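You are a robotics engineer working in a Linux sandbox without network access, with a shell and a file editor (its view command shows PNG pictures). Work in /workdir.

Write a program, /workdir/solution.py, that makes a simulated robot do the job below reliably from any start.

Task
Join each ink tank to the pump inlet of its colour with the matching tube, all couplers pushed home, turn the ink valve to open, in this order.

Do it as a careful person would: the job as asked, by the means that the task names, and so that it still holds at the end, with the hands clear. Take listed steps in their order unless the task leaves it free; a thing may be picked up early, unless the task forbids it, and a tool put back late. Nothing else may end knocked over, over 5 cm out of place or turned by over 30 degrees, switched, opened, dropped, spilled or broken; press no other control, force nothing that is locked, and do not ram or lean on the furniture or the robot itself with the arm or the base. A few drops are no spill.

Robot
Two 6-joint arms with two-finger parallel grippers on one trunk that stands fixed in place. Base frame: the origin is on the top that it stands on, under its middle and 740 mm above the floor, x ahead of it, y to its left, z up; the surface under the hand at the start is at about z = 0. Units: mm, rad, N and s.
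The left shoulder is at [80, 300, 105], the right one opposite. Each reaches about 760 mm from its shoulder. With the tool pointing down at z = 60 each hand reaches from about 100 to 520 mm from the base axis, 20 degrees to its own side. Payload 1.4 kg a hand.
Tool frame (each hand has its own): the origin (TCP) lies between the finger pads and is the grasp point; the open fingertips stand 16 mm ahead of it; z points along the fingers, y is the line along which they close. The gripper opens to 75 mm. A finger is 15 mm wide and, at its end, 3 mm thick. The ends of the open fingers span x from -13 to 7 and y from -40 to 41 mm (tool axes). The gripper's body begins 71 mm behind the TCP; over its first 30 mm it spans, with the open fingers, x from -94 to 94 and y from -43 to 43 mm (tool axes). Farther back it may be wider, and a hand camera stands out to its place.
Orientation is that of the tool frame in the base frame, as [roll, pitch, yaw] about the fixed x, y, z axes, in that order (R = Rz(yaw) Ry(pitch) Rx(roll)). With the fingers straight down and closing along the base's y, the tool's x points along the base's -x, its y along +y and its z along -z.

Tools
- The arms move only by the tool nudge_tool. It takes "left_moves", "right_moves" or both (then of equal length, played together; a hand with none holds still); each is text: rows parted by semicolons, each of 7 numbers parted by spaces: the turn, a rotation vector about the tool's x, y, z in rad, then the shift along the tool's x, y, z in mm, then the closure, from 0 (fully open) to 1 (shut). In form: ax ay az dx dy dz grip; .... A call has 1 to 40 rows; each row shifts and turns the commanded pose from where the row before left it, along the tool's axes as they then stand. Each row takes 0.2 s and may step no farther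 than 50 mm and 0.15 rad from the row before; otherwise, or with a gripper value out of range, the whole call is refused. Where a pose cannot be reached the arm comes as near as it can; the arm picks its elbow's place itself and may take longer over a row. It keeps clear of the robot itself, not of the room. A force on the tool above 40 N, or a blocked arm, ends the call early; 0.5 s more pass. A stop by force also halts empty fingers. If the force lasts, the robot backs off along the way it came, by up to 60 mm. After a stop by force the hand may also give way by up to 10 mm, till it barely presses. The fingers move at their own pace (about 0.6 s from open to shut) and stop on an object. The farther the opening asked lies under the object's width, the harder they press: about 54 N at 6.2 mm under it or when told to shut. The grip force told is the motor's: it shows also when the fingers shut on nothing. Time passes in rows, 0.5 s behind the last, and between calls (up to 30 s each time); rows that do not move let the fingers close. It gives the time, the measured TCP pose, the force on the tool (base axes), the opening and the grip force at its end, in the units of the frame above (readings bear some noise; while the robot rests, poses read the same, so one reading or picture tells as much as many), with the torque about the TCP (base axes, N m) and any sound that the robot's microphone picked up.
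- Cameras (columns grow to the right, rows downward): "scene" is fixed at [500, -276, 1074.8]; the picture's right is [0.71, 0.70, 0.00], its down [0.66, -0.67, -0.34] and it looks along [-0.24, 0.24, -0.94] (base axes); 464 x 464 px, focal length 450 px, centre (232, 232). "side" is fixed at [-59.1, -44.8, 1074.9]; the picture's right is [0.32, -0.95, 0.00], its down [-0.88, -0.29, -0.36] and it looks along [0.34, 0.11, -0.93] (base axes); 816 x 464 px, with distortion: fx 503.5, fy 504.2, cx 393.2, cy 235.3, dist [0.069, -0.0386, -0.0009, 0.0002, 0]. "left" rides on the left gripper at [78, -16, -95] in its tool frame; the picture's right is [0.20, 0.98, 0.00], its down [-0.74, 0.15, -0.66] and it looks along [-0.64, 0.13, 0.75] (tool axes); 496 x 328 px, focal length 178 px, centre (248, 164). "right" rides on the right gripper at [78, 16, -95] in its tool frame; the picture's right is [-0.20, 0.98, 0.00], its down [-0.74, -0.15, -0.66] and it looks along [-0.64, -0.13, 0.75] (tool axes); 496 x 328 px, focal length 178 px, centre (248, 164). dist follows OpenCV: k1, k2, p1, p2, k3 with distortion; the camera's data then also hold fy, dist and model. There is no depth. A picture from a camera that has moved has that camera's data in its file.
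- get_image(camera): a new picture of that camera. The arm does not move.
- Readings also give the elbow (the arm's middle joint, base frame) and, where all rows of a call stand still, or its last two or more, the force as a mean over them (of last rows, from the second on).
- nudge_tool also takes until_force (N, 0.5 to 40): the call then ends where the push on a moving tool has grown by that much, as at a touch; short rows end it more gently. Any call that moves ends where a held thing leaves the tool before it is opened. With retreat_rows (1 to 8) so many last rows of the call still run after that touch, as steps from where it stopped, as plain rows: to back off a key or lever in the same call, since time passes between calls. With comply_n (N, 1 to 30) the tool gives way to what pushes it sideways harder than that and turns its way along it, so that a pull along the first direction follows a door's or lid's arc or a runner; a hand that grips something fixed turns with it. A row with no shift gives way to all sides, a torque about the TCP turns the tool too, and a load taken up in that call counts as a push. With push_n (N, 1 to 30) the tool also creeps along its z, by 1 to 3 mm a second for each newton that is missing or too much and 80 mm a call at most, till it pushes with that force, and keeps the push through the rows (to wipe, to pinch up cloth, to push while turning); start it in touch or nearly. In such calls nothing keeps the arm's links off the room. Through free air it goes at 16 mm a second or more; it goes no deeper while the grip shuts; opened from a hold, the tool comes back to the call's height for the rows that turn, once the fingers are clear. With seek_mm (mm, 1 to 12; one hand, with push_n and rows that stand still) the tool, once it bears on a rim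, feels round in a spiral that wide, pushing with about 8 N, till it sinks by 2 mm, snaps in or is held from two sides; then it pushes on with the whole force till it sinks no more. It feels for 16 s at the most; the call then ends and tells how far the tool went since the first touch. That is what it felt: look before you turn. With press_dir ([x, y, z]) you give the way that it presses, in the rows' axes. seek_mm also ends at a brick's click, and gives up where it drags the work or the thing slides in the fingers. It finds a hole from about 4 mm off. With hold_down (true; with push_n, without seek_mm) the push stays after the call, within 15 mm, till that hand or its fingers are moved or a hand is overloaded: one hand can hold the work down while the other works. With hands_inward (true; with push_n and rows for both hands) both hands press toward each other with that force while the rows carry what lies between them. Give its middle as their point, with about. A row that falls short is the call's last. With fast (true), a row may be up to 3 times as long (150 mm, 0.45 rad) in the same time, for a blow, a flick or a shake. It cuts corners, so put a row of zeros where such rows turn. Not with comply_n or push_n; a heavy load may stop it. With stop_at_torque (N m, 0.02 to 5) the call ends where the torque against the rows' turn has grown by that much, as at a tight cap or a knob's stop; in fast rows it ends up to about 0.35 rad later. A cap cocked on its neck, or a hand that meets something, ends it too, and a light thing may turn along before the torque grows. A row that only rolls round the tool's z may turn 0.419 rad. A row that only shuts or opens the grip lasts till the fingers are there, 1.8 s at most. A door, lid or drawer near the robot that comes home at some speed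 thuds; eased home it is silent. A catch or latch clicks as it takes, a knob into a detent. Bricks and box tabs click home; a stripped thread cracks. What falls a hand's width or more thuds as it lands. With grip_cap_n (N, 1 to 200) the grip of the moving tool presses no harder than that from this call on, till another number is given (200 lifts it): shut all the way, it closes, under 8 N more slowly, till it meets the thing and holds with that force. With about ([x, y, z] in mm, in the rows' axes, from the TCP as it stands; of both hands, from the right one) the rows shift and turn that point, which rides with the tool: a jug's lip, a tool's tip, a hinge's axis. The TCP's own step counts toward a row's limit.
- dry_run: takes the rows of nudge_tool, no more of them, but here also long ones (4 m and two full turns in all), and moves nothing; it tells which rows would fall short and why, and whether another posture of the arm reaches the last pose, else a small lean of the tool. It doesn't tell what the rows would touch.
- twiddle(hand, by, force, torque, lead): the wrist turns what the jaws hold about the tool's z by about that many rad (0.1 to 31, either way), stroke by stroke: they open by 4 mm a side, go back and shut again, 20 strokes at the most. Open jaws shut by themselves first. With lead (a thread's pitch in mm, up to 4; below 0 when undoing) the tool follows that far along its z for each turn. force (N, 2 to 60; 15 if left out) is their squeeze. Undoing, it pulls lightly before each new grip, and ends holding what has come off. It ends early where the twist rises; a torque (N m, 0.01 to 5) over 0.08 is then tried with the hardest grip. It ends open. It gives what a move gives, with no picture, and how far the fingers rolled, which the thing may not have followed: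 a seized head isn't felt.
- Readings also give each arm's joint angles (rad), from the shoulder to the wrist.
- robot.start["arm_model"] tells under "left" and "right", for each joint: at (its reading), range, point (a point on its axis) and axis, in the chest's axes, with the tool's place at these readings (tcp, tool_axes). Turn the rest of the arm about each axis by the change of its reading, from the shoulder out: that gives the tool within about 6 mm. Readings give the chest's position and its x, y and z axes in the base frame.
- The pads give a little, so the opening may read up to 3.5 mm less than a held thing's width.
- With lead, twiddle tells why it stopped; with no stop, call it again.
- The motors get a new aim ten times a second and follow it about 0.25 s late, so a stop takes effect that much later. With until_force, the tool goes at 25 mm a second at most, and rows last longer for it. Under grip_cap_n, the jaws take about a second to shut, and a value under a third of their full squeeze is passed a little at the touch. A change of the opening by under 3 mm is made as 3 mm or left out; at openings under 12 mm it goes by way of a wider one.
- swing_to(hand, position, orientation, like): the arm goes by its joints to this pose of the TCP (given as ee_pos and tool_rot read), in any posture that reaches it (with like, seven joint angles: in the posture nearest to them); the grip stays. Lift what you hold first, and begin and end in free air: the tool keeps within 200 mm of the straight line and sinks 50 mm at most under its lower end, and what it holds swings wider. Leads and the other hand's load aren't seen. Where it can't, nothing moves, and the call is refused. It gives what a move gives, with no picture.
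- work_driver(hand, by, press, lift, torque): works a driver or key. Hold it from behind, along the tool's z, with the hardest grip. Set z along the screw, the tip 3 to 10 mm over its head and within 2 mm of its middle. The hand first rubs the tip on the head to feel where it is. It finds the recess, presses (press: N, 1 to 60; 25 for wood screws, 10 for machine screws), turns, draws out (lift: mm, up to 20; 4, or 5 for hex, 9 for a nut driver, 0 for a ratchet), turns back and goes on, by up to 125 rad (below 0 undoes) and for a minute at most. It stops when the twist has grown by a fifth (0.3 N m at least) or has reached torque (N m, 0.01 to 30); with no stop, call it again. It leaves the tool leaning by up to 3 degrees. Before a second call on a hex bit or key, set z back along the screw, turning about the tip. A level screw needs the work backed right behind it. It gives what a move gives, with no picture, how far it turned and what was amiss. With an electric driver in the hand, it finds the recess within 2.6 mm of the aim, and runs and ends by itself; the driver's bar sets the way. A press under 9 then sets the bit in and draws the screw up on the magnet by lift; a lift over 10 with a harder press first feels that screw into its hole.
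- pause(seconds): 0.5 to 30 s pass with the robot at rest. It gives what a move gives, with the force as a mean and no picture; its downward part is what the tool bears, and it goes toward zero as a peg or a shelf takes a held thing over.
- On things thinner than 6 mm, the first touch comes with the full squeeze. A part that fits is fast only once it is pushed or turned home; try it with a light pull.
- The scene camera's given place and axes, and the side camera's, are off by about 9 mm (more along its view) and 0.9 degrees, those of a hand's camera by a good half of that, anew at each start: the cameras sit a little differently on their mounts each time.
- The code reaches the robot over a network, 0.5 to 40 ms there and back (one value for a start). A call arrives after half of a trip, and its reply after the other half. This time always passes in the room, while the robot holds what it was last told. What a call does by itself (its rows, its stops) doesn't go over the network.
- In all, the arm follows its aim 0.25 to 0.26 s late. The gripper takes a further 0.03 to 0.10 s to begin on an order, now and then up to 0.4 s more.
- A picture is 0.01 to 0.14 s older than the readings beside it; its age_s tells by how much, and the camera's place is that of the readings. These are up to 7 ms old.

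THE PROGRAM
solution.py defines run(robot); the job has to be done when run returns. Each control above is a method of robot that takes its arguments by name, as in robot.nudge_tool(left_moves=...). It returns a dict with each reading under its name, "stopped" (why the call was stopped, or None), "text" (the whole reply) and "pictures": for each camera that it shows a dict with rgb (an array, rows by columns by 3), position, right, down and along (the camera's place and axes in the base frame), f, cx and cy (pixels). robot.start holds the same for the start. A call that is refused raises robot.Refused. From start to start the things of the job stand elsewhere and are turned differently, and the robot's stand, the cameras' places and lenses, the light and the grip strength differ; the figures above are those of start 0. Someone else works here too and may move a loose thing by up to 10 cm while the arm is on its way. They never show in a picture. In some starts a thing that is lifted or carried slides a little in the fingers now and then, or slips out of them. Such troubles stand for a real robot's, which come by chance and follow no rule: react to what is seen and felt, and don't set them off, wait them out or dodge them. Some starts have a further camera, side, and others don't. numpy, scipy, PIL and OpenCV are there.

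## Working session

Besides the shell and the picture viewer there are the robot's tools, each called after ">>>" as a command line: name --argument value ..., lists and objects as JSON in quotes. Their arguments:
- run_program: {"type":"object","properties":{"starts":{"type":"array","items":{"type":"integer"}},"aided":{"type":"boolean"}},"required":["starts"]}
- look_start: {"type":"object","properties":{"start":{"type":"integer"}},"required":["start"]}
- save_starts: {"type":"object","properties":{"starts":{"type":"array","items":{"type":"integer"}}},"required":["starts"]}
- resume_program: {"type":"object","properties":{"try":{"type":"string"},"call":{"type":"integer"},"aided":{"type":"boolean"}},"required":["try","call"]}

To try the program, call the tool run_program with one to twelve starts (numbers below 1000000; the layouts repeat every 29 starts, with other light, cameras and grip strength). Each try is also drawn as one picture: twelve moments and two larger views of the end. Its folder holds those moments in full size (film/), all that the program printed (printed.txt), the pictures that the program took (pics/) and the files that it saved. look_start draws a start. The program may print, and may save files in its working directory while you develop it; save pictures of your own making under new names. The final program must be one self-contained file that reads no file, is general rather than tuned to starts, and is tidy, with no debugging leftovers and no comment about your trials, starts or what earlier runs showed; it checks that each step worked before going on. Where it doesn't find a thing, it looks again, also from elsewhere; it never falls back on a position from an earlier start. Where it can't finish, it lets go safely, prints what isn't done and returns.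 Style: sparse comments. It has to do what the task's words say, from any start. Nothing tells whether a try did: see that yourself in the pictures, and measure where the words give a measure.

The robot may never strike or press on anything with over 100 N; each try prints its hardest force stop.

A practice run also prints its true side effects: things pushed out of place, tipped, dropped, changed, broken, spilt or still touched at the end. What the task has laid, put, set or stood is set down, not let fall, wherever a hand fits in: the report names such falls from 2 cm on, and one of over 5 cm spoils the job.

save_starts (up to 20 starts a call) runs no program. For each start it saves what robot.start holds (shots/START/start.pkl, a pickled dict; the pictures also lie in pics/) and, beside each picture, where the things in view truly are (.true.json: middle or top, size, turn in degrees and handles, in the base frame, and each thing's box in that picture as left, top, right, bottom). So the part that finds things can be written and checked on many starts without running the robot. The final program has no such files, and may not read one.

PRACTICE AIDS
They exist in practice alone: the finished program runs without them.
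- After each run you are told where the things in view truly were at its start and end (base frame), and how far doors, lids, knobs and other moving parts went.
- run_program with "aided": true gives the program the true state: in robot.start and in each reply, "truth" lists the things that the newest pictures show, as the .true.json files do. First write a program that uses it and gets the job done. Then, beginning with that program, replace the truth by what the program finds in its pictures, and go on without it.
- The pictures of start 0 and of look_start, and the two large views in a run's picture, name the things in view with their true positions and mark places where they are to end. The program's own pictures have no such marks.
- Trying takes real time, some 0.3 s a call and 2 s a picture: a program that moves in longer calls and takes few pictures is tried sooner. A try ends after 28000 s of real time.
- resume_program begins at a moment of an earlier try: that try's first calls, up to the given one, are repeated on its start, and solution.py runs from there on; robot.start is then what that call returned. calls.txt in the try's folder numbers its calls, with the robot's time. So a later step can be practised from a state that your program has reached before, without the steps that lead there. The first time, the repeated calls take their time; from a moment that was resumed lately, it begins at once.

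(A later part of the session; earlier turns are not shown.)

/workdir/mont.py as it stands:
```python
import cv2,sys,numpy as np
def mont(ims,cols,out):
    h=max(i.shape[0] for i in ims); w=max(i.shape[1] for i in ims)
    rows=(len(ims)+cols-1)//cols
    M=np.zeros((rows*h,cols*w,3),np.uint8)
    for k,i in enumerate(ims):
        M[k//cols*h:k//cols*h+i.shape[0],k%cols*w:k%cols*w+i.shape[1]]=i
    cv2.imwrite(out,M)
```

View /workdir/v/a.png

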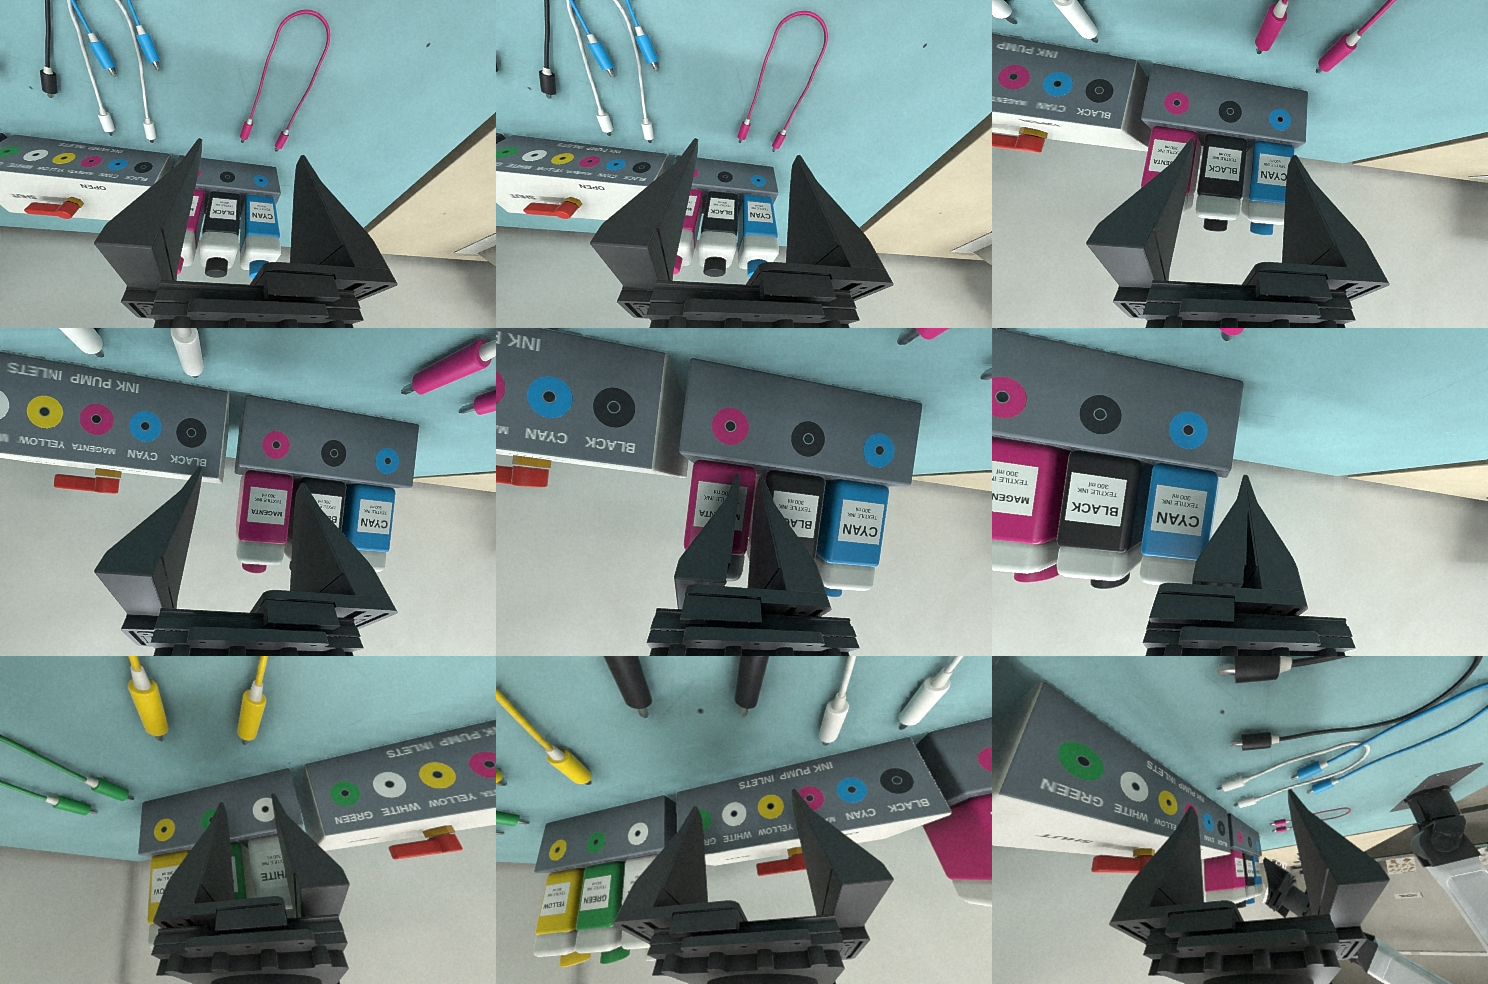

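View /workdir/runs/004_start0/film.png

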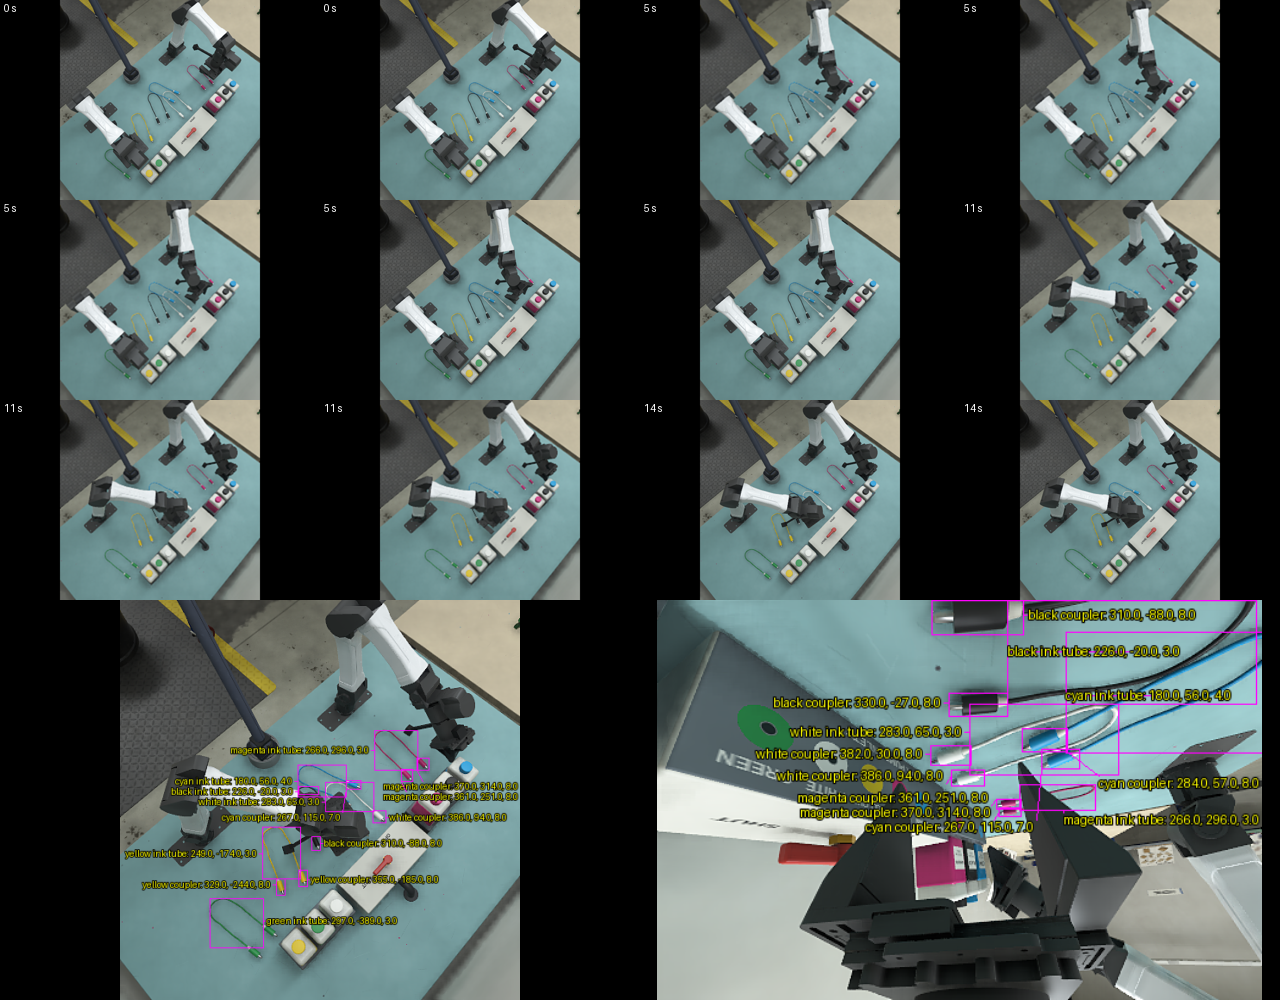

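```bash
cd /workdir; python3 -c "
from mont import *
d='runs/004_start0/pics/'
def z(f,x0,y0,x1,y1,s): return cv2.resize(cv2.imread(d+f)[y0:y1,x0:x1],None,fx=s,fy=s,interpolation=cv2.INTER_CUBIC)
mont([z('013_left.png',0,0,270,180,3.4),z('023_right.png',180,0,360,120,5),z('018_right.png',30,0,300,180,3.4),z('015_left.png',140,130,400,310,3.4)],2,'v/a.png')
"
```

```text
(no output)
```

View /workdir/v/a.png

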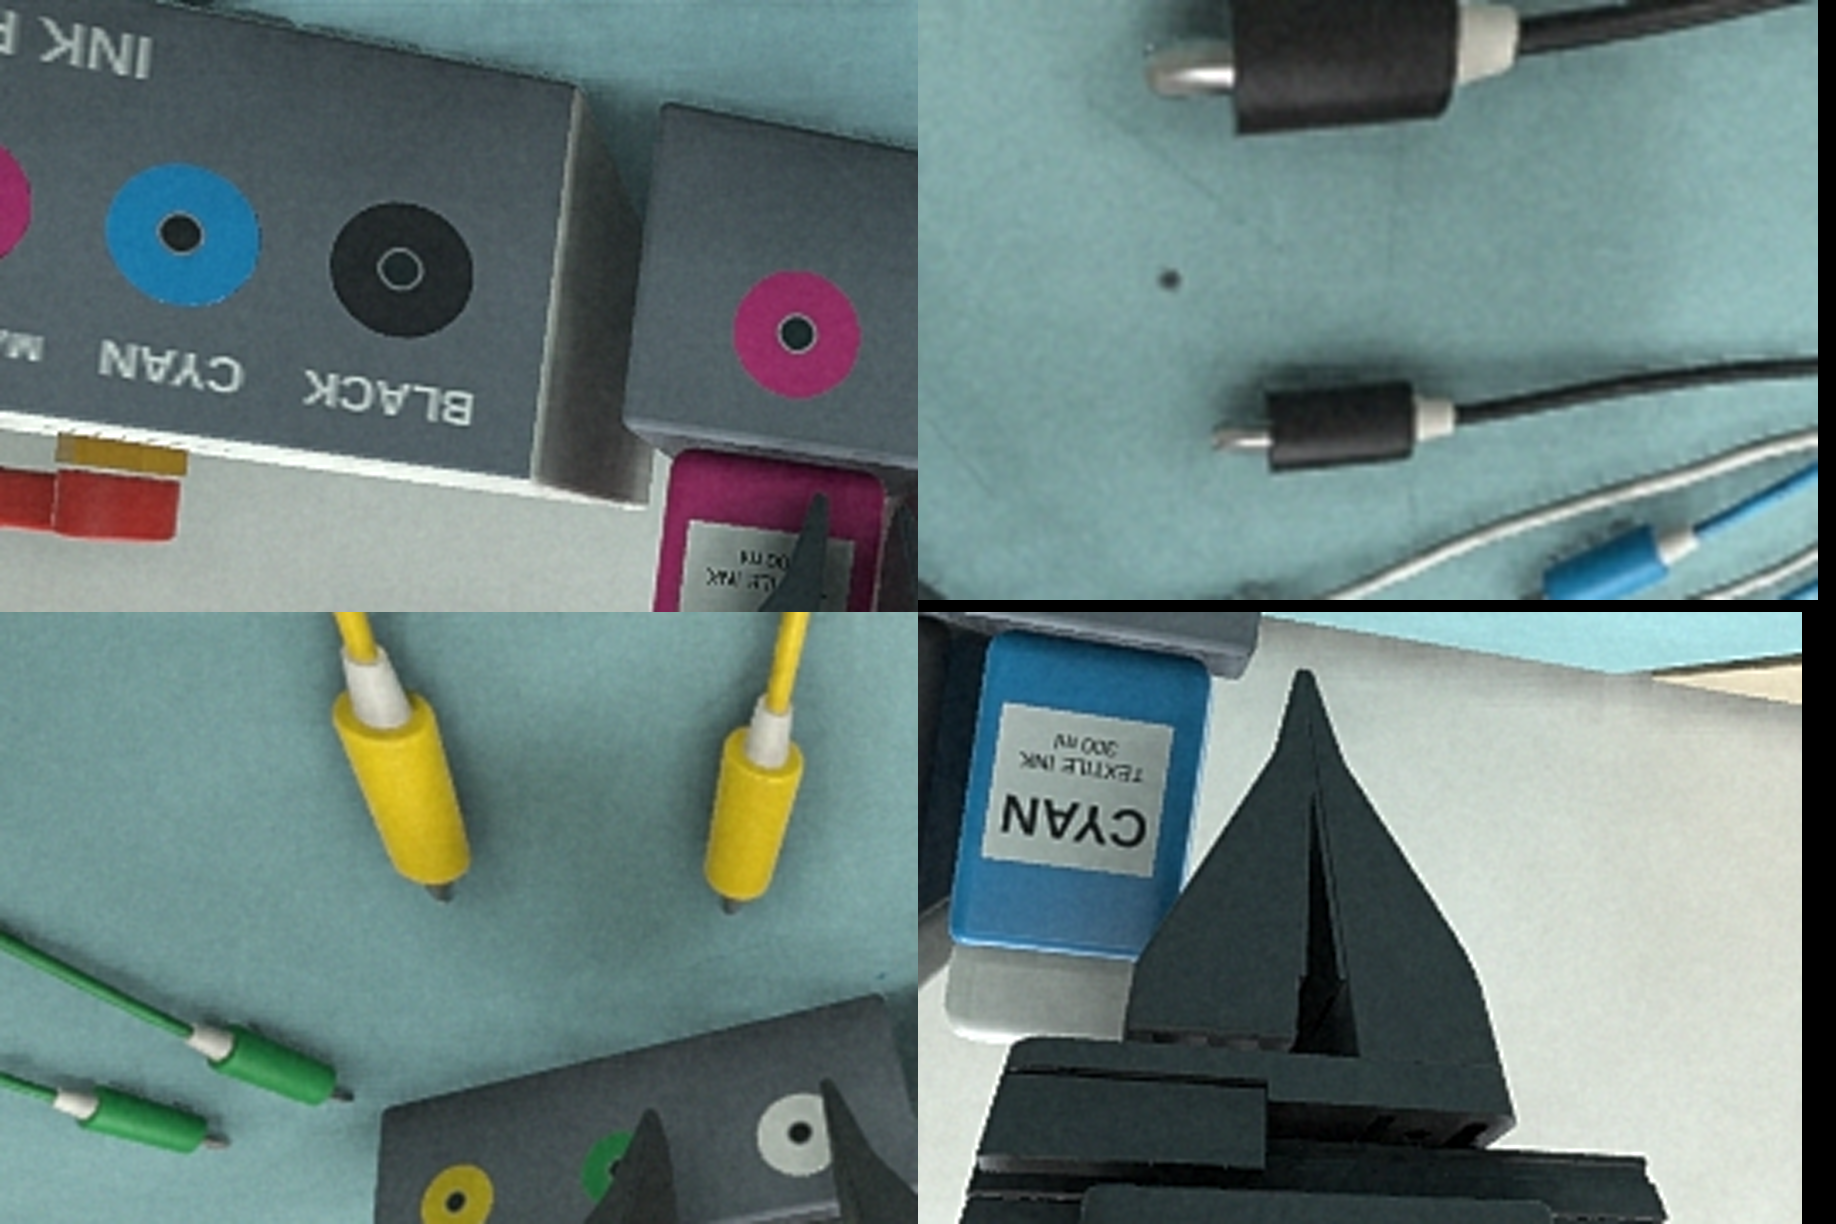

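```bash
cd /workdir; cat > exlib.py <<'E'
import numpy as np, pickle, time
from scipy.spatial.transform import Rotation as Ro
np.set_printoptions(precision=2,suppress=True,linewidth=200)
def pose(r,h): return Ro.from_euler('xyz',r[h+'_tool_rot']).as_matrix(), np.array(r[h+'_ee_pos'],float)
def ori(yaw,tilt,roll=0):
    return Ro.from_euler('ZXY',[yaw,roll,-tilt],degrees=True).as_matrix()@np.diag([-1.,1,-1])
class Ex:
    def __init__(s,robot):
        s.robot=robot; s.r=robot.start; s.log=[]; s.g={'left':0,'right':0}
    def rows(s,h,R,p,g,step=35,n=None):
        R0,p0=pose(s.r,h); p=np.array(p,float)
        if R is None: R=R0
        rv=Ro.from_matrix(R0.T@R).as_rotvec()
        n=n or int(max(1,np.ceil(np.linalg.norm(rv)/0.12),np.ceil(np.linalg.norm(p-p0)/step)))
        rows=[]
        for i in range(n):
            Ri=R0@Ro.from_rotvec(rv*i/n).as_matrix()
            d=Ri.T@(p-p0)/n
            rows.append(' '.join(f'{v:.5f}' for v in [*(rv/n),*d,g]))
        return rows
    def call(s,h,rows,**k):
        s.r=s.robot.nudge_tool(**{h+'_moves':';'.join(rows)},**k)
        return s.r
    def go(s,h,R,p,g=None,step=35,n=None,**k):
        if g is not None: s.g[h]=g
        if R is None: R=pose(s.r,h)[0]
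        r=s.call(h,s.rows(h,R,p,s.g[h],step,n),**k)
        Rm,pm=pose(r,h)
        print(h[0],np.array(p,float),'err',pm-p,'rot',np.degrees(Ro.from_matrix(Rm@R.T).as_rotvec()),'F',r[h+'_wrist_force'],'op',r[h+'_opening'],r['stopped'] or '', 'SHORT' if 'reach' in r['text'] else '',r['t'])
        return r
    def snap(s,c,tag=''):
        r=s.robot.get_image(camera=c)
        s.log.append(dict(cam=c,tag=tag,pic=r['pictures'][c],read={k:v for k,v in s.r.items() if k not in('pictures','text','truth')},truth=r.get('truth')))
        return r
    def save(s):
        pickle.dump(s.log,open('log.pkl','wb'))
E
cat > ex1.py <<'E'
def run(robot):
    e=Ex(robot)
    for h,sg in(('left',1),('right',-1)):
        e.snap(h,'open')
        e.go(h,ori(0,0),[290,sg*280,140],0.55); e.snap(h,'half')
        e.go(h,ori(0,0),[290,sg*280,140],1); e.snap(h,'shut')
        for (x,y,z,yaw,t) in [(290,150,140,0,0),(290,0,140,0,0),(330,-80,60,0,25),(390,-100,50,0,25),(390,0,50,0,25),(330,30,40,-25,25),(390,150,50,0,25),(330,150,40,25,25),(390,260,50,0,25),(300,260,40,0,25)]:
            e.go(h,ori(yaw*sg,t),[x,sg*y,z],0.7); e.snap(h)
        if h=='left':
            p=pose(e.r,h)[1]
            for d in ([0,1,0],[0,1,0],[0,1,0],[0,-1,0],[0,-1,0],[0,-1,0],[0,0,1],[0,0,1],[0,0,1],[0,0,-1],[0,0,-1],[0,0,-1],[1,0,0],[1,0,0],[-1,0,0],[-1,0,0]):
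                e.go(h,None,pose(e.r,h)[1]+d)
        e.go(h,ori(0,0),[290,sg*330,140])
    e.save()
E
cat exlib.py ex1.py > solution.py
```

```text
(no output)
```

>>> run_program --starts '[0,1,4,10]' --aided true

```text
start 0: the program ran to its end; ended at 46 s after 68 calls; force stops 0; side effects: none; picture: runs/005_start0/film.png
truly, at the start (base frame, mm): magenta ink tube middle [266.0, 296.0, 3.0]; magenta coupler middle [370.0, 314.0, 8.0], turned -98.0 degrees; magenta coupler middle [361.0, 251.0, 8.0], turned -98.0 degrees; cyan ink tube middle [180.0, 56.0, 4.0]; cyan coupler middle [267.0, 115.0, 7.0], turned -72.0 degrees; cyan coupler middle [284.0, 57.0, 8.0], turned -75.0 degrees; white ink tube middle [283.0, 65.0, 3.0]; white coupler middle [386.0, 94.0, 8.0], turned -91.0 degrees; white coupler middle [382.0, 30.0, 8.0], turned -91.0 degrees; black ink tube middle [226.0, -20.0, 3.0]; black coupler middle [330.0, -27.0, 8.0], turned -113.0 degrees; black coupler middle [310.0, -88.0, 8.0], turned -112.0 degrees; yellow ink tube middle [249.0, -174.0, 3.0]; yellow coupler middle [355.0, -185.0, 8.0], turned -113.0 degrees; yellow coupler middle [329.0, -244.0, 8.0], turned -113.0 degrees; green ink tube middle [297.0, -389.0, 3.0]
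truly, at the end (base frame, mm): magenta ink tube middle [266.0, 296.0, 3.0]; magenta coupler middle [370.0, 314.0, 8.0], turned -98.0 degrees; magenta coupler middle [361.0, 251.0, 8.0], turned -98.0 degrees; cyan ink tube middle [180.0, 56.0, 4.0]; cyan coupler middle [267.0, 115.0, 7.0], turned -72.0 degrees; cyan coupler middle [284.0, 57.0, 8.0], turned -75.0 degrees; white ink tube middle [283.0, 65.0, 3.0]; white coupler middle [386.0, 94.0, 8.0], turned -91.0 degrees; white coupler middle [382.0, 30.0, 8.0], turned -91.0 degrees; black ink tube middle [226.0, -20.0, 3.0]; black coupler middle [330.0, -27.0, 8.0], turned -113.0 degrees; black coupler middle [310.0, -88.0, 8.0], turned -112.0 degrees; yellow ink tube middle [249.0, -174.0, 3.0]; yellow coupler middle [355.0, -185.0, 8.0], turned -113.0 degrees; yellow coupler middle [329.0, -244.0, 8.0], turned -113.0 degrees; green ink tube middle [297.0, -389.0, 3.0]
   18.6
l [306.8 262.1  40.9] err [0.  0.5 0. ] rot [0. 0. 0.] F [0.8, 0.3, -0.6] op 22.0   19.3
l [306.8 261.6  40.9] err [-0.2  0.8  0. ] rot [0. 0. 0.] F [-0.4, -0.4, 0.7] op 22.0   20.1
l [306.6 262.4  41.9] err [ 0.  0. -1.] rot [0. 0. 0.] F [0.9, 0.4, -0.2] op 22.0   20.8
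l [306.6 262.4  41.9] err [-0.1 -0.2 -1. ] rot [-0.01  0.   -0.12] F [0.7, 0.0, -0.6] op 22.0   21.5
l [306.5 262.2  41.9] err [-0.2  0.1 -1. ] rot [0.   0.06 0.  ] F [-0.1, -0.3, -0.6] op 22.0   22.3
l [306.3 262.3  39.9] err [0.  0.1 1. ] rot [0. 0. 0.] F [-0.1, 0.8, -0.5] op 22.0   23.0
l [306.3 262.4  39.9] err [0. 0. 1.] rot [0. 0. 0.] F [0.4, -0.3, 0.2] op 22.0   23.8
l [306.3 262.4  39.9] err [0.  0.  0.9] rot [0. 0. 0.] F [-0.4, 1.6, 0.2] op 22.0   24.5
l [307.3 262.4  40.8] err [-1.  -0.2  0. ] rot [0. 0. 0.] F [-0.6, 0.1, 0.6] op 22.0   25.2
l [307.3 262.2  40.8] err [-1.  -0.1 -0.1] rot [0. 0. 0.] F [-1.0, 0.1, -0.1] op 22.0   26.0
l [305.3 262.1  40.7] err [0.9 0.1 0. ] rot [0. 0. 0.] F [0.6, 1.2, -0.5] op 22.0   26.7
l [305.2 262.2  40.7] err [1.1 0.  0. ] rot [0. 0. 0.] F [0.2, 0.6, -0.8] op 22.0   27.4
l [290. 330. 140.] err [-2.1 -2.3 -0.9] rot [ 0.15 -0.4   0.49] F [0.1, -0.1, -1.1] op 22.0   28.8
r [ 290. -280.  140.] err [ 2.7 -0.5 -0.9] rot [-0.03 -0.29  0.38] F [0.3, 1.0, -0.4] op 33.7   30.1
r [ 290. -280.  140.] err [-0.9 -0.5 -0.5] rot [-0.03  0.4   0.21] F [-0.1, -0.7, 0.8] op 0.0   31.3
r [ 290. -150.  140.] err [-3.  -0.3  0.8] rot [ 0.21 -0.12 -0.32] F [-1.9, -0.7, -0.8] op 22.0   32.7
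r [290.   0. 140.] err [1.6 0.7 0.9] rot [ 0.49 -0.12 -0.26] F [0.0, 0.2, -1.0] op 22.0   34.4
r [330.  80.  60.] err [2.4 0.6 3.8] rot [0.08 0.13 0.36] F [0.7, -1.1, 0.4] op 22.0   35.8
r [390. 100.  50.] err [-0.8 -1.7 -0.8] rot [-0.08 -0.38 -0.42] F [-2.0, -3.8, -1.4] op 22.0   36.7
r [390.   0.  50.] err [ 0.3  1.4 -6.5] rot [-1.02  0.19 -0.51] F [2.1, 1.8, 0.9] op 22.0   37.9
r [330. -30.  40.] err [ 1.2 -3.1  0.5] rot [-0.22  0.55  0.09] F [0.9, 1.5, -0.6] op 22.0   39.3
r [ 390. -150.   50.] err [-8.3 19.1 -0.1] rot [2.1  0.48 4.39] F [-4.0, 6.1, 2.2] op 21.6   40.6
r [ 330. -150.   40.] err [ 10.2 -13.5   0.2] rot [-1.36 -0.58 -3.74] F [1.1, 0.7, -0.8] op 22.0   42.2
r [ 390. -260.   50.] err [-9.9  0.9  0.3] rot [-0.19  0.48  0.12] F [-2.7, 0.4, 0.3] op 22.0   43.8
r [ 300. -260.   40.] err [ 9.2 -1.5  1. ] rot [ 0.19 -0.73  0.05] F [1.3, 0.4, -0.1] op 22.0   44.9
r [ 290. -330.  140.] err [-4.8  2.  -0.5] rot [-0.44 -0.4  -0.49] F [-0.2, 1.4, -0.9] op 22.0   46.3

start 1: the program ran to its end; ended at 45 s after 68 calls; force stops 0; side effects: none; picture: runs/005_start1/film.png
truly, at the start (base frame, mm): magenta ink tube middle [164.0, 130.0, 3.0]; magenta coupler middle [253.0, 188.0, 8.0], turned -75.0 degrees; magenta coupler middle [269.0, 126.0, 8.0], turned -75.0 degrees; cyan ink tube middle [164.0, 43.0, 3.0]; cyan coupler middle [269.0, 61.0, 8.0], turned -98.0 degrees; cyan coupler middle [260.0, -2.0, 8.0], turned -98.0 degrees; white ink tube middle [195.0, -57.0, 4.0]; white coupler middle [300.0, -44.0, 8.0], turned -98.0 degrees; white coupler middle [288.0, -106.0, 8.0], turned -100.0 degrees; black ink tube middle [288.0, -31.0, 3.0]; black coupler middle [389.0, -63.0, 8.0], turned -125.0 degrees; black coupler middle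 [351.0, -115.0, 8.0], turned -125.0 degrees; yellow ink tube middle [256.0, -292.0, 3.0]; yellow coupler middle [325.0, -211.0, 8.0], turned -59.0 degrees; yellow coupler middle [358.0, -266.0, 8.0], turned -59.0 degrees; green ink tube middle [174.0, -397.0, 3.0]
truly, at the end (base frame, mm): magenta ink tube middle [164.0, 130.0, 3.0]; magenta coupler middle [253.0, 188.0, 8.0], turned -75.0 degrees; magenta coupler middle [269.0, 126.0, 8.0], turned -75.0 degrees; cyan ink tube middle [164.0, 43.0, 3.0]; cyan coupler middle [269.0, 61.0, 8.0], turned -98.0 degrees; cyan coupler middle [260.0, -2.0, 8.0], turned -98.0 degrees; white ink tube middle [195.0, -57.0, 4.0]; white coupler middle [300.0, -44.0, 8.0], turned -98.0 degrees; white coupler middle [288.0, -106.0, 8.0], turned -100.0 degrees; black ink tube middle [288.0, -30.0, 3.0]; black coupler middle [390.0, -60.0, 8.0], turned -124.0 degrees; black coupler middle [351.0, -116.0, 8.0], turned -125.0 degrees; yellow ink tube middle [256.0, -292.0, 3.0]; yellow coupler middle [325.0, -211.0, 8.0], turned -59.0 degrees; yellow coupler middle [358.0, -266.0, 8.0], turned -59.0 degrees; green ink tube middle [174.0, -397.0, 3.0]
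1  -0.12 -0.11] F [1.2, 0.0, 0.3] op 22.1   19.5
l [310.  262.3  42.6] err [-0.3  0.3 -0.1] rot [0. 0. 0.] F [-0.2, -0.2, -0.9] op 22.1   20.2
l [309.7 262.6  43.5] err [ 0.   0.3 -1. ] rot [-0.    0.    0.06] F [0.0, -1.1, 0.2] op 22.1   20.9
l [309.7 262.9  43.5] err [ 0.  0. -1.] rot [0. 0. 0.] F [0.5, 0.5, -0.9] op 22.1   21.7
l [309.7 262.9  43.5] err [-0.5  0.2 -0.9] rot [-0.    0.11  0.06] F [1.1, 0.2, -0.6] op 22.1   22.4
l [309.2 263.1  41.6] err [ 0.  -0.3  0.9] rot [-0.   -0.   -0.11] F [0.1, -0.4, 0.0] op 22.1   23.1
l [309.2 262.8  41.5] err [0. 0. 1.] rot [0. 0. 0.] F [0.8, -0.5, 0.0] op 22.1   23.8
l [309.2 262.8  41.5] err [ 0.  -0.1  0.9] rot [0. 0. 0.] F [0.2, 1.0, 0.2] op 22.1   24.6
l [310.2 262.7  42.4] err [-1.   0.2  0. ] rot [0.   0.   0.11] F [0.5, -0.1, 0.4] op 22.1   25.3
l [310.2 262.9  42.4] err [-0.9  0.2 -0.1] rot [0. 0. 0.] F [-0.1, 0.1, -0.3] op 22.1   26.0
l [308.3 263.1  42.3] err [ 1.3 -0.2  0.2] rot [ 0.   -0.11 -0.  ] F [0.6, -0.1, 0.0] op 22.1   26.8
l [308.6 262.9  42.5] err [ 0.9  0.  -0.1] rot [0. 0. 0.] F [0.5, 0.0, 0.6] op 22.1   27.5
l [290. 330. 140.] err [-1.7 -0.4 -0.1] rot [ 0.26 -0.4   0.21] F [-1.3, -0.5, -0.3] op 22.1   28.8
r [ 290. -280.  140.] err [ 2.1  0.5 -0.7] rot [0.49 0.11 0.09] F [1.4, -0.5, 1.1] op 34.0   30.1
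r [ 290. -280.  140.] err [0.2 0.7 0.1] rot [0.09 0.11 0.09] F [1.3, -0.7, 0.3] op 0.0   30.8
r [ 290. -150.  140.] err [-2.9 -1.5 -0.9] rot [ 0.21 -0.   -0.09] F [-2.2, -1.8, -1.2] op 22.1   32.2
r [290.   0. 140.] err [ 1.2 -0.1 -2.2] rot [ 0.09 -0.11  0.02] F [-1.3, -1.6, -1.2] op 22.1   33.9
r [330.  80.  60.] err [ 0.5 -1.   4.4] rot [-0.24 -0.1  -0.15] F [-0.5, -1.3, -0.3] op 22.1   35.3
r [390. 100.  50.] err [-11.5  -1.7   0.8] rot [-1.44  0.58  0.46] F [-6.0, -4.9, -0.2] op 21.8   36.2
r [390.   0.  50.] err [ 10.6   3.5 -11.4] rot [ 0.65 -0.27 -0.59] F [1.4, 1.6, -0.5] op 22.1   37.4
r [330. -30.  40.] err [ 2.9 -3.6  0.7] rot [-0.49 -0.01 -0.48] F [0.1, 0.3, 0.9] op 22.1   38.7
r [ 390. -150.   50.] err [-1.5  2.8 -0.9] rot [ 0.65 -0.09  1.03] F [0.6, 0.7, -0.2] op 22.1   40.1
r [ 330. -150.   40.] err [ 1.3 -0.1  1.1] rot [ 0.15 -0.11 -0.21] F [1.2, 1.4, 1.1] op 22.1   41.4
r [ 390. -260.   50.] err [-13.3   1.   -2.4] rot [-0.09  1.79  0.63] F [-3.5, 1.0, -0.7] op 22.1   42.8
r [ 300. -260.   40.] err [12.3 -1.3  3.6] rot [ 0.02 -1.59 -0.48] F [1.8, -0.1, 1.1] op 22.1   43.9
r [ 290. -330.  140.] err [-3.   0.6 -2.2] rot [-0.21  0.   -0.32] F [-0.1, 2.3, -0.3] op 22.1   45.3

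start 4: the program ran to its end; ended at 46 s after 68 calls; force stops 0; side effects: none; picture: runs/005_start4/film.png
truly, at the start (base frame, mm): magenta ink tube middle [208.0, 184.0, 3.0]; magenta coupler middle [303.0, 231.0, 8.0], turned -82.0 degrees; magenta coupler middle [312.0, 168.0, 8.0], turned -82.0 degrees; cyan ink tube middle [198.0, 74.0, 3.0]; cyan coupler middle [302.0, 92.0, 8.0], turned -98.0 degrees; cyan coupler middle [293.0, 29.0, 8.0], turned -98.0 degrees; white ink tube middle [286.0, -64.0, 3.0]; white coupler middle [383.0, -21.0, 8.0], turned -84.0 degrees; white coupler middle [390.0, -85.0, 8.0], turned -84.0 degrees; black ink tube middle [275.0, -174.0, 4.0]; black coupler middle [375.0, -140.0, 8.0], turned -89.0 degrees; black coupler middle [376.0, -204.0, 7.0], turned -89.0 degrees; yellow ink tube middle [207.0, -211.0, 3.0]; yellow coupler middle [302.0, -165.0, 8.0], turned -82.0 degrees; yellow coupler middle [311.0, -229.0, 8.0], turned -82.0 degrees; green ink tube middle [242.0, -407.0, 3.0]
truly, at the end (base frame, mm): magenta ink tube middle [208.0, 184.0, 3.0]; magenta coupler middle [303.0, 231.0, 8.0], turned -82.0 degrees; magenta coupler middle [312.0, 168.0, 8.0], turned -82.0 degrees; cyan ink tube middle [198.0, 74.0, 3.0]; cyan coupler middle [302.0, 92.0, 8.0], turned -98.0 degrees; cyan coupler middle [293.0, 29.0, 8.0], turned -98.0 degrees; white ink tube middle [286.0, -64.0, 3.0]; white coupler middle [383.0, -21.0, 8.0], turned -84.0 degrees; white coupler middle [390.0, -82.0, 8.0], turned -82.0 degrees; black ink tube middle [275.0, -174.0, 4.0]; black coupler middle [375.0, -140.0, 8.0], turned -89.0 degrees; black coupler middle [376.0, -204.0, 7.0], turned -89.0 degrees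; yellow ink tube middle [207.0, -211.0, 3.0]; yellow coupler middle [302.0, -165.0, 8.0], turned -82.0 degrees; yellow coupler middle [311.0, -229.0, 8.0], turned -82.0 degrees; green ink tube middle [242.0, -407.0, 3.0]
-0.06 -0.11] F [0.6, 0.1, -0.3] op 22.1   19.7
l [306.5 260.6  41.4] err [ 0.   1.1 -0.1] rot [0. 0. 0.] F [1.1, 0.4, 0.2] op 22.1   20.4
l [306.5 261.7  42.3] err [-0.2 -0.1 -1. ] rot [0. 0. 0.] F [-0.1, -0.6, 0.9] op 22.1   21.2
l [306.3 261.6  42.3] err [-1.3 -0.5 -1.3] rot [-0.    0.34  0.11] F [-0.1, 1.1, -1.2] op 22.1   21.9
l [305.  261.1  42. ] err [-0.7  0.4 -0.3] rot [-0.    0.06 -0.  ] F [-0.1, 0.5, -1.2] op 22.1   22.6
l [304.3 261.5  40.7] err [ 0.  -0.1  1. ] rot [0. 0. 0.] F [0.4, 0.6, 0.1] op 22.1   23.4
l [304.3 261.4  40.7] err [ 0.2 -0.1  1. ] rot [ 0.   -0.06  0.  ] F [0.1, -0.3, 0.0] op 22.1   24.1
l [304.5 261.3  40.7] err [0.5 0.2 1.1] rot [ 0.   -0.11 -0.  ] F [0.4, 0.6, 0.3] op 22.1   24.8
l [306.  261.5  41.8] err [-0.9 -0.2  0. ] rot [0. 0. 0.] F [-1.1, 0.6, -1.4] op 22.1   25.6
l [306.1 261.3  41.8] err [-0.8  0.1 -0.5] rot [0. 0. 0.] F [-0.4, -0.2, -1.0] op 22.1   26.3
l [304.3 261.4  41.3] err [1.  0.1 0. ] rot [0. 0. 0.] F [-0.1, 0.4, 0.6] op 22.1   27.0
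l [304.3 261.5  41.3] err [ 0.9 -0.2  0.1] rot [0. 0. 0.] F [-0.2, 0.5, -0.6] op 22.1   27.7
l [290. 330. 140.] err [-1.8 -4.   0.4] rot [ 0.21 -0.34  0.21] F [-0.8, -0.8, -0.5] op 22.1   29.1
r [ 290. -280.  140.] err [ 4.2 -0.2  1. ] rot [ 0.21 -0.52  0.21] F [1.2, -0.4, 0.3] op 34.2   30.3
r [ 290. -280.  140.] err [-0.7 -0.2 -0.9] rot [ 0.04  0.52 -0.32] F [0.7, -0.3, 0.0] op 0.0   31.6
r [ 290. -150.  140.] err [-5.6 -0.9 -0.6] rot [-0.02 -0.    0.09] F [0.7, -0.1, -0.3] op 22.1   33.0
r [290.   0. 140.] err [-0.7 -0.5  0.2] rot [ 0.38 -0.06  0.09] F [-1.3, -1.1, -0.8] op 22.1   34.8
r [330.  80.  60.] err [2.1 0.  2.1] rot [-0.29  0.08  0.3 ] F [0.0, -0.8, -0.3] op 22.1   36.2
r [390. 100.  50.] err [-12.7  -1.1   2.4] rot [-1.19  1.1   0.36] F [-7.1, -5.4, 0.8] op 21.8   37.1
r [390.   0.  50.] err [-10.   18.2 -10.4] rot [1.66 1.55 3.72] F [-3.7, 5.3, 1.9] op 22.4   38.3
r [330. -30.  40.] err [ 19.  -13.9  -3.1] rot [-1.4  -2.2  -4.86] F [2.3, 1.5, 0.2] op 22.1   39.6
r [ 390. -150.   50.] err [ 1.9  1.  -0.7] rot [ 0.19 -0.38  0.81] F [-0.2, -0.1, 0.6] op 22.1   41.0
r [ 330. -150.   40.] err [1.1 1.  4.2] rot [ 0.48 -0.27 -0.16] F [1.9, 0.9, -0.4] op 22.1   42.3
r [ 390. -260.   50.] err [-10.    1.2  -0.9] rot [-0.19  1.11  0.01] F [-5.5, 0.5, 1.2] op 21.8   43.7
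r [ 300. -260.   40.] err [ 7.8 -0.4 -1.2] rot [ 0.18 -0.5  -0.35] F [1.7, -0.4, -0.5] op 22.1   44.9
r [ 290. -330.  140.] err [-3.8  1.  -0.6] rot [ 0.02 -0.63  0.09] F [-0.5, 0.1, -1.4] op 22.1   46.2

start 10: the program ran to its end; ended at 44 s after 68 calls; force stops 0; side effects: none; picture: runs/005_start10/film.png
truly, at the start (base frame, mm): magenta ink tube middle [237.0, 392.0, 3.0]; magenta coupler middle [342.0, 400.0, 8.0], turned -104.0 degrees; magenta coupler middle [327.0, 338.0, 8.0], turned -104.0 degrees; cyan ink tube middle [279.0, 239.0, 3.0]; cyan coupler middle [368.0, 295.0, 8.0], turned -76.0 degrees; cyan coupler middle [384.0, 233.0, 8.0], turned -76.0 degrees; white ink tube middle [216.0, 90.0, 3.0]; white coupler middle [307.0, 145.0, 8.0], turned -77.0 degrees; white coupler middle [321.0, 83.0, 8.0], turned -77.0 degrees; black ink tube middle [258.0, 69.0, 4.0]; black coupler middle [358.0, 33.0, 7.0], turned -126.0 degrees; black coupler middle [319.0, -18.0, 7.0], turned -129.0 degrees; yellow ink tube middle [286.0, -125.0, 3.0]; yellow coupler middle [391.0, -113.0, 8.0], turned -101.0 degrees; yellow coupler middle [379.0, -176.0, 8.0], turned -101.0 degrees; green ink tube middle [256.0, -249.0, 3.0]
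truly, at the end (base frame, mm): magenta ink tube middle [237.0, 392.0, 3.0]; magenta coupler middle [342.0, 400.0, 8.0], turned -104.0 degrees; magenta coupler middle [327.0, 338.0, 8.0], turned -104.0 degrees; cyan ink tube middle [279.0, 239.0, 3.0]; cyan coupler middle [368.0, 295.0, 8.0], turned -76.0 degrees; cyan coupler middle [384.0, 233.0, 8.0], turned -76.0 degrees; white ink tube middle [216.0, 90.0, 3.0]; white coupler middle [307.0, 145.0, 8.0], turned -77.0 degrees; white coupler middle [321.0, 83.0, 8.0], turned -77.0 degrees; black ink tube middle [258.0, 69.0, 4.0]; black coupler middle [358.0, 33.0, 7.0], turned -126.0 degrees; black coupler middle [319.0, -18.0, 7.0], turned -129.0 degrees; yellow ink tube middle [286.0, -125.0, 3.0]; yellow coupler middle [391.0, -113.0, 8.0], turned -101.0 degrees; yellow coupler middle [379.0, -176.0, 8.0], turned -101.0 degrees; green ink tube middle [256.0, -249.0, 3.0]
   -0.11] F [1.3, -1.2, 0.1] op 22.1   18.4
l [306.8 260.4  40.7] err [-0.1  0.4  0.2] rot [ 0.    0.   -0.11] F [0.0, 0.7, 0.7] op 22.1   19.1
l [306.7 260.8  41.9] err [-0.8  0.2 -1.2] rot [0.05 0.23 0.02] F [0.5, 0.2, -0.2] op 22.1   19.8
l [305.9 261.   41.7] err [-0.8  0.3 -1.1] rot [0.05 0.29 0.02] F [-1.4, 0.0, 0.1] op 22.1   20.5
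l [305.1 261.3  41.6] err [-0.8  0.1 -1.2] rot [-0.05  0.11 -0.08] F [-0.5, 0.9, -0.6] op 22.1   21.2
l [304.3 261.4  39.4] err [ 0.  -0.1  0.9] rot [0. 0. 0.] F [-0.1, 0.2, -0.3] op 22.1   21.9
l [304.3 261.3  39.3] err [0.  0.  1.1] rot [0. 0. 0.] F [0.5, 0.6, -0.3] op 22.1   22.6
l [304.3 261.3  39.4] err [0.3 0.2 1. ] rot [ 0.05 -0.    0.08] F [0.6, -0.1, 0.1] op 22.1   23.3
l [305.6 261.5  40.4] err [-1.  0.  0.] rot [0. 0. 0.] F [0.0, 1.1, 0.3] op 22.1   24.0
l [305.6 261.5  40.4] err [-0.3 -0.1 -0.1] rot [-0.05 -0.11 -0.02] F [0.4, 0.0, -0.9] op 22.1   24.7
l [304.3 261.4  40.3] err [ 1.  -0.2 -0.1] rot [0. 0. 0.] F [0.2, 0.5, 1.3] op 22.1   25.4
l [304.3 261.2  40.2] err [ 0.9 -0.1  0. ] rot [-0.   -0.11 -0.  ] F [0.7, 0.1, 0.5] op 22.1   26.1
l [290. 330. 140.] err [-3.4 -2.1 -1. ] rot [ 0.09 -0.11  0.32] F [-1.6, -0.9, -0.6] op 22.1   27.4
r [ 290. -280.  140.] err [ 3.4 -0.8 -0.1] rot [ 0.26 -0.23 -0.09] F [1.3, 0.7, 0.3] op 34.2   28.6
r [ 290. -280.  140.] err [-1.4  0.4 -1. ] rot [0.02 0.29 0.02] F [0.6, 0.3, -0.4] op 0.0   29.9
r [ 290. -150.  140.] err [-2.9 -0.9  1.1] rot [ 0.09 -0.23  0.09] F [-1.2, -1.2, -1.3] op 22.1   31.2
r [290.   0. 140.] err [-0.9 -0.1 -0.6] rot [ 0.32 -0.11  0.09] F [-2.0, -1.4, -1.2] op 22.1   32.7
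r [330.  80.  60.] err [1.  0.6 4.3] rot [ 0.08  0.19 -0.28] F [0.0, -0.8, 0.5] op 22.1   34.0
r [390. 100.  50.] err [-0.2  0.4 -2.6] rot [-0.24 -0.27  0.21] F [-2.2, -3.7, -1.1] op 22.1   35.0
r [390.   0.  50.] err [ 0.5 -0.4 -6.5] rot [-0.92  0.59 -0.4 ] F [1.0, 0.2, -0.2] op 22.1   36.1
r [330. -30.  40.] err [ 1.6 -1.2  0.1] rot [-0.13 -0.16 -0.47] F [0.6, 1.9, 0.4] op 22.1   37.4
r [ 390. -150.   50.] err [-13.9  12.7  -2. ] rot [1.2  2.41 4.67] F [-5.1, 3.5, 2.3] op 22.3   38.8
r [ 330. -150.   40.] err [16.6 -7.6  1. ] rot [-0.33 -2.19 -3.74] F [1.6, 0.6, -0.5] op 22.1   40.3
r [ 390. -260.   50.] err [-14.1   4.4  -3.2] rot [0.28 1.4  1.14] F [-3.9, 1.2, -0.5] op 22.1   41.8
r [ 300. -260.   40.] err [12.  -3.7  3.2] rot [-0.56 -1.29 -1.27] F [1.1, -0.4, 1.2] op 22.1   42.9
r [ 290. -330.  140.] err [-2.6  0.1 -1. ] rot [-0.03 -0.57 -0.09] F [-0.9, -0.1, -0.3] op 22.1   44.2
```

```bash
cd /workdir; head -16 runs/005_start4/printed.txt; python3 -c "
from mont import *
import pickle
L=pickle.load(open('runs/005_start4/log.pkl','rb'))
ims=[]
for k,e in enumerate(L):
    i=e['pic']['rgb'][...,::-1].copy(); cv2.putText(i,str(k),(5,25),0,0.8,(0,0,255),2); ims.append(i)
mont(ims[14:26],4,'v/a.png')
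"
```

```text
l [290. 280. 140.] err [ 2.  -0.1 -2. ] rot [-0.32  0.4   0.21] F [1.9, -0.2, 1.7] op 34.2   1.4
l [290. 280. 140.] err [-0.4 -0.7  1.3] rot [-0.09 -0.29 -0.09] F [0.3, -0.1, 0.4] op 0.0   2.6
l [290. 150. 140.] err [-1.9 -0.2  0.2] rot [-0.32 -0.11 -0.21] F [-1.5, 0.8, -1.4] op 22.1   4.0
l [290.   0. 140.] err [-1.3  2.5 -0.1] rot [ 0.21 -0.   -0.09] F [-2.1, 1.8, -1.2] op 22.1   5.6
l [330. -80.  60.] err [5.4 0.3 4.1] rot [ 0.08 -0.1   0.24] F [-1.3, 0.8, 0.1] op 22.1   6.9
l [ 390. -100.   50.] err [-1.3 -4.3  0. ] rot [-0.18 -0.5   0.4 ] F [-2.2, 3.2, -0.7] op 22.1   7.9
l [390.   0.  50.] err [-0.6  0.3 -9.5] rot [ 1.03  0.87 -0.14] F [2.0, -1.5, 0.1] op 22.1   9.1
l [330.  30.  40.] err [1.1 2.7 1. ] rot [0.05 0.19 0.37] F [2.0, -1.9, 0.0] op 22.1   10.4
l [390. 150.  50.] err [-16.  -13.9  -3.5] rot [-0.75  2.33 -3.66] F [-6.3, -5.2, 3.4] op 21.6   11.8
l [330. 150.  40.] err [17.1 10.5  2.1] rot [-0.02 -2.55  2.71] F [1.4, -0.4, 0.0] op 22.1   13.3
l [390. 260.  50.] err [-8.1  0.2 -1.2] rot [0.45 0.31 0.12] F [-1.5, 0.1, -0.2] op 22.1   14.9
l [300. 260.  40.] err [7.  0.6 0.7] rot [-0.19 -0.21 -0.06] F [1.0, 0.4, 0.4] op 22.1   16.0
l [307.  261.6  40.7] err [ 0.  -0.6  0.4] rot [ 0.   -0.11  0.07] F [1.4, -0.4, 1.1] op 22.1   16.8
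l [307.  262.   41.1] err [0.3 0.  0.4] rot [ 0.   -0.06  0.11] F [1.1, -0.3, 0.2] op 22.1   17.5
l [307.3 263.   41.5] err [-0.5  0.  -0.3] rot [-0.    0.11  0.06] F [1.2, 0.4, 0.4] op 22.1   18.2
l [306.8 262.   41.2] err [0.  0.5 0.2] rot [-0.   -0.   -0.06] F [0.3, 0.7, -0.5] op 22.1   19.0
```

View /workdir/v/a.png

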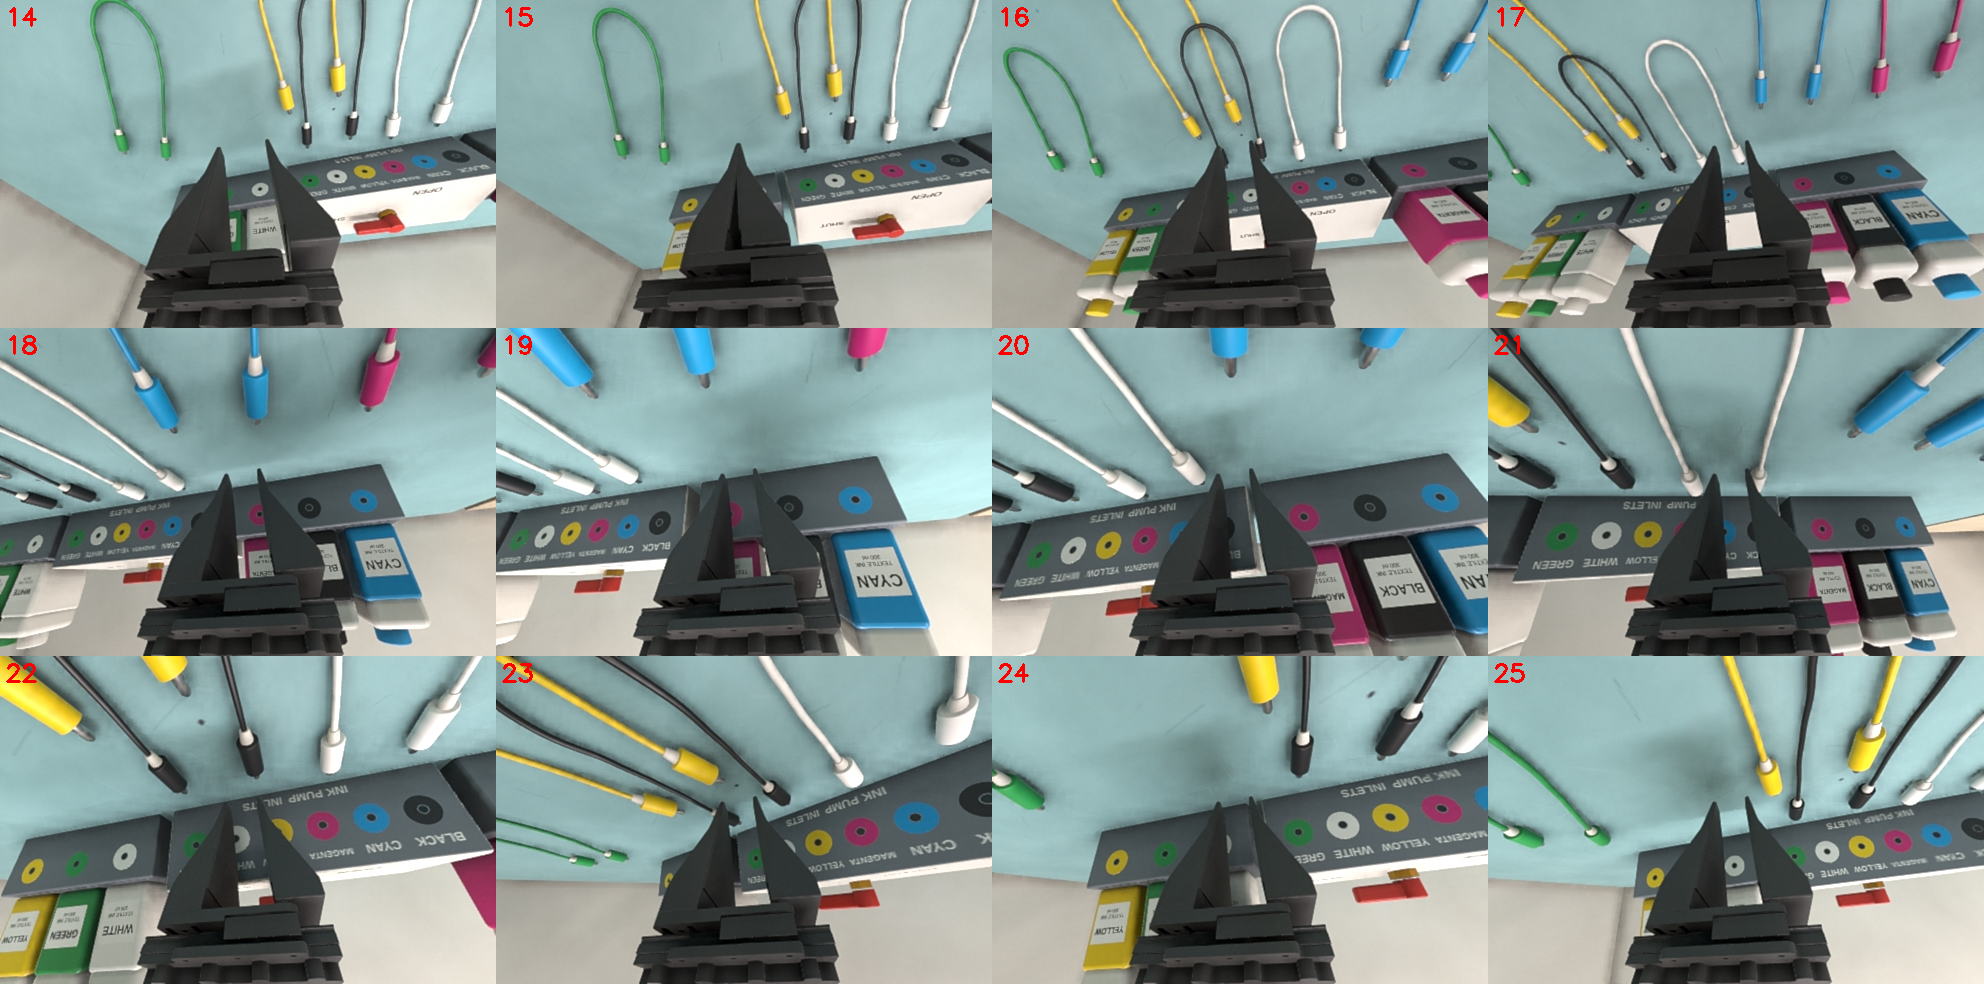

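```bash
cd /workdir; sed -i 's/^        print(h\[0\],/        s.out(h[0],/' exlib.py; cat >> exlib.py <<'E'
    def out(s,*a):
        with open('out.txt','a') as f: print(*a,file=f)
E
cat > ex1.py <<'E'
def run(robot):
    e=Ex(robot)
    # right hand looks along +y at the left hand
    e.go('left',ori(0,0),[290,130,110],0)
    e.go('right',ori(80,45),[290,-10,170],1); e.go('right',ori(80,45),[290,-10,170],1)
    for g in (0,0.55,0.8,1):
        e.go('left',ori(0,0),[290,130,110],g); e.snap('right'); 
        if g in(0,0.8): e.snap('side')
    e.go('left',ori(-90,0),[290,130,110],0.8); e.snap('right'); e.snap('side')
    e.go('left',ori(-90,0),[290,130,110],0); e.snap('right'); e.snap('side')
    e.go('left',ori(0,35),[330,130,110],0.8); e.snap('right'); e.snap('side')
    e.save()
E
cat exlib.py ex1.py > solution.py
```

```text
(no output)
```

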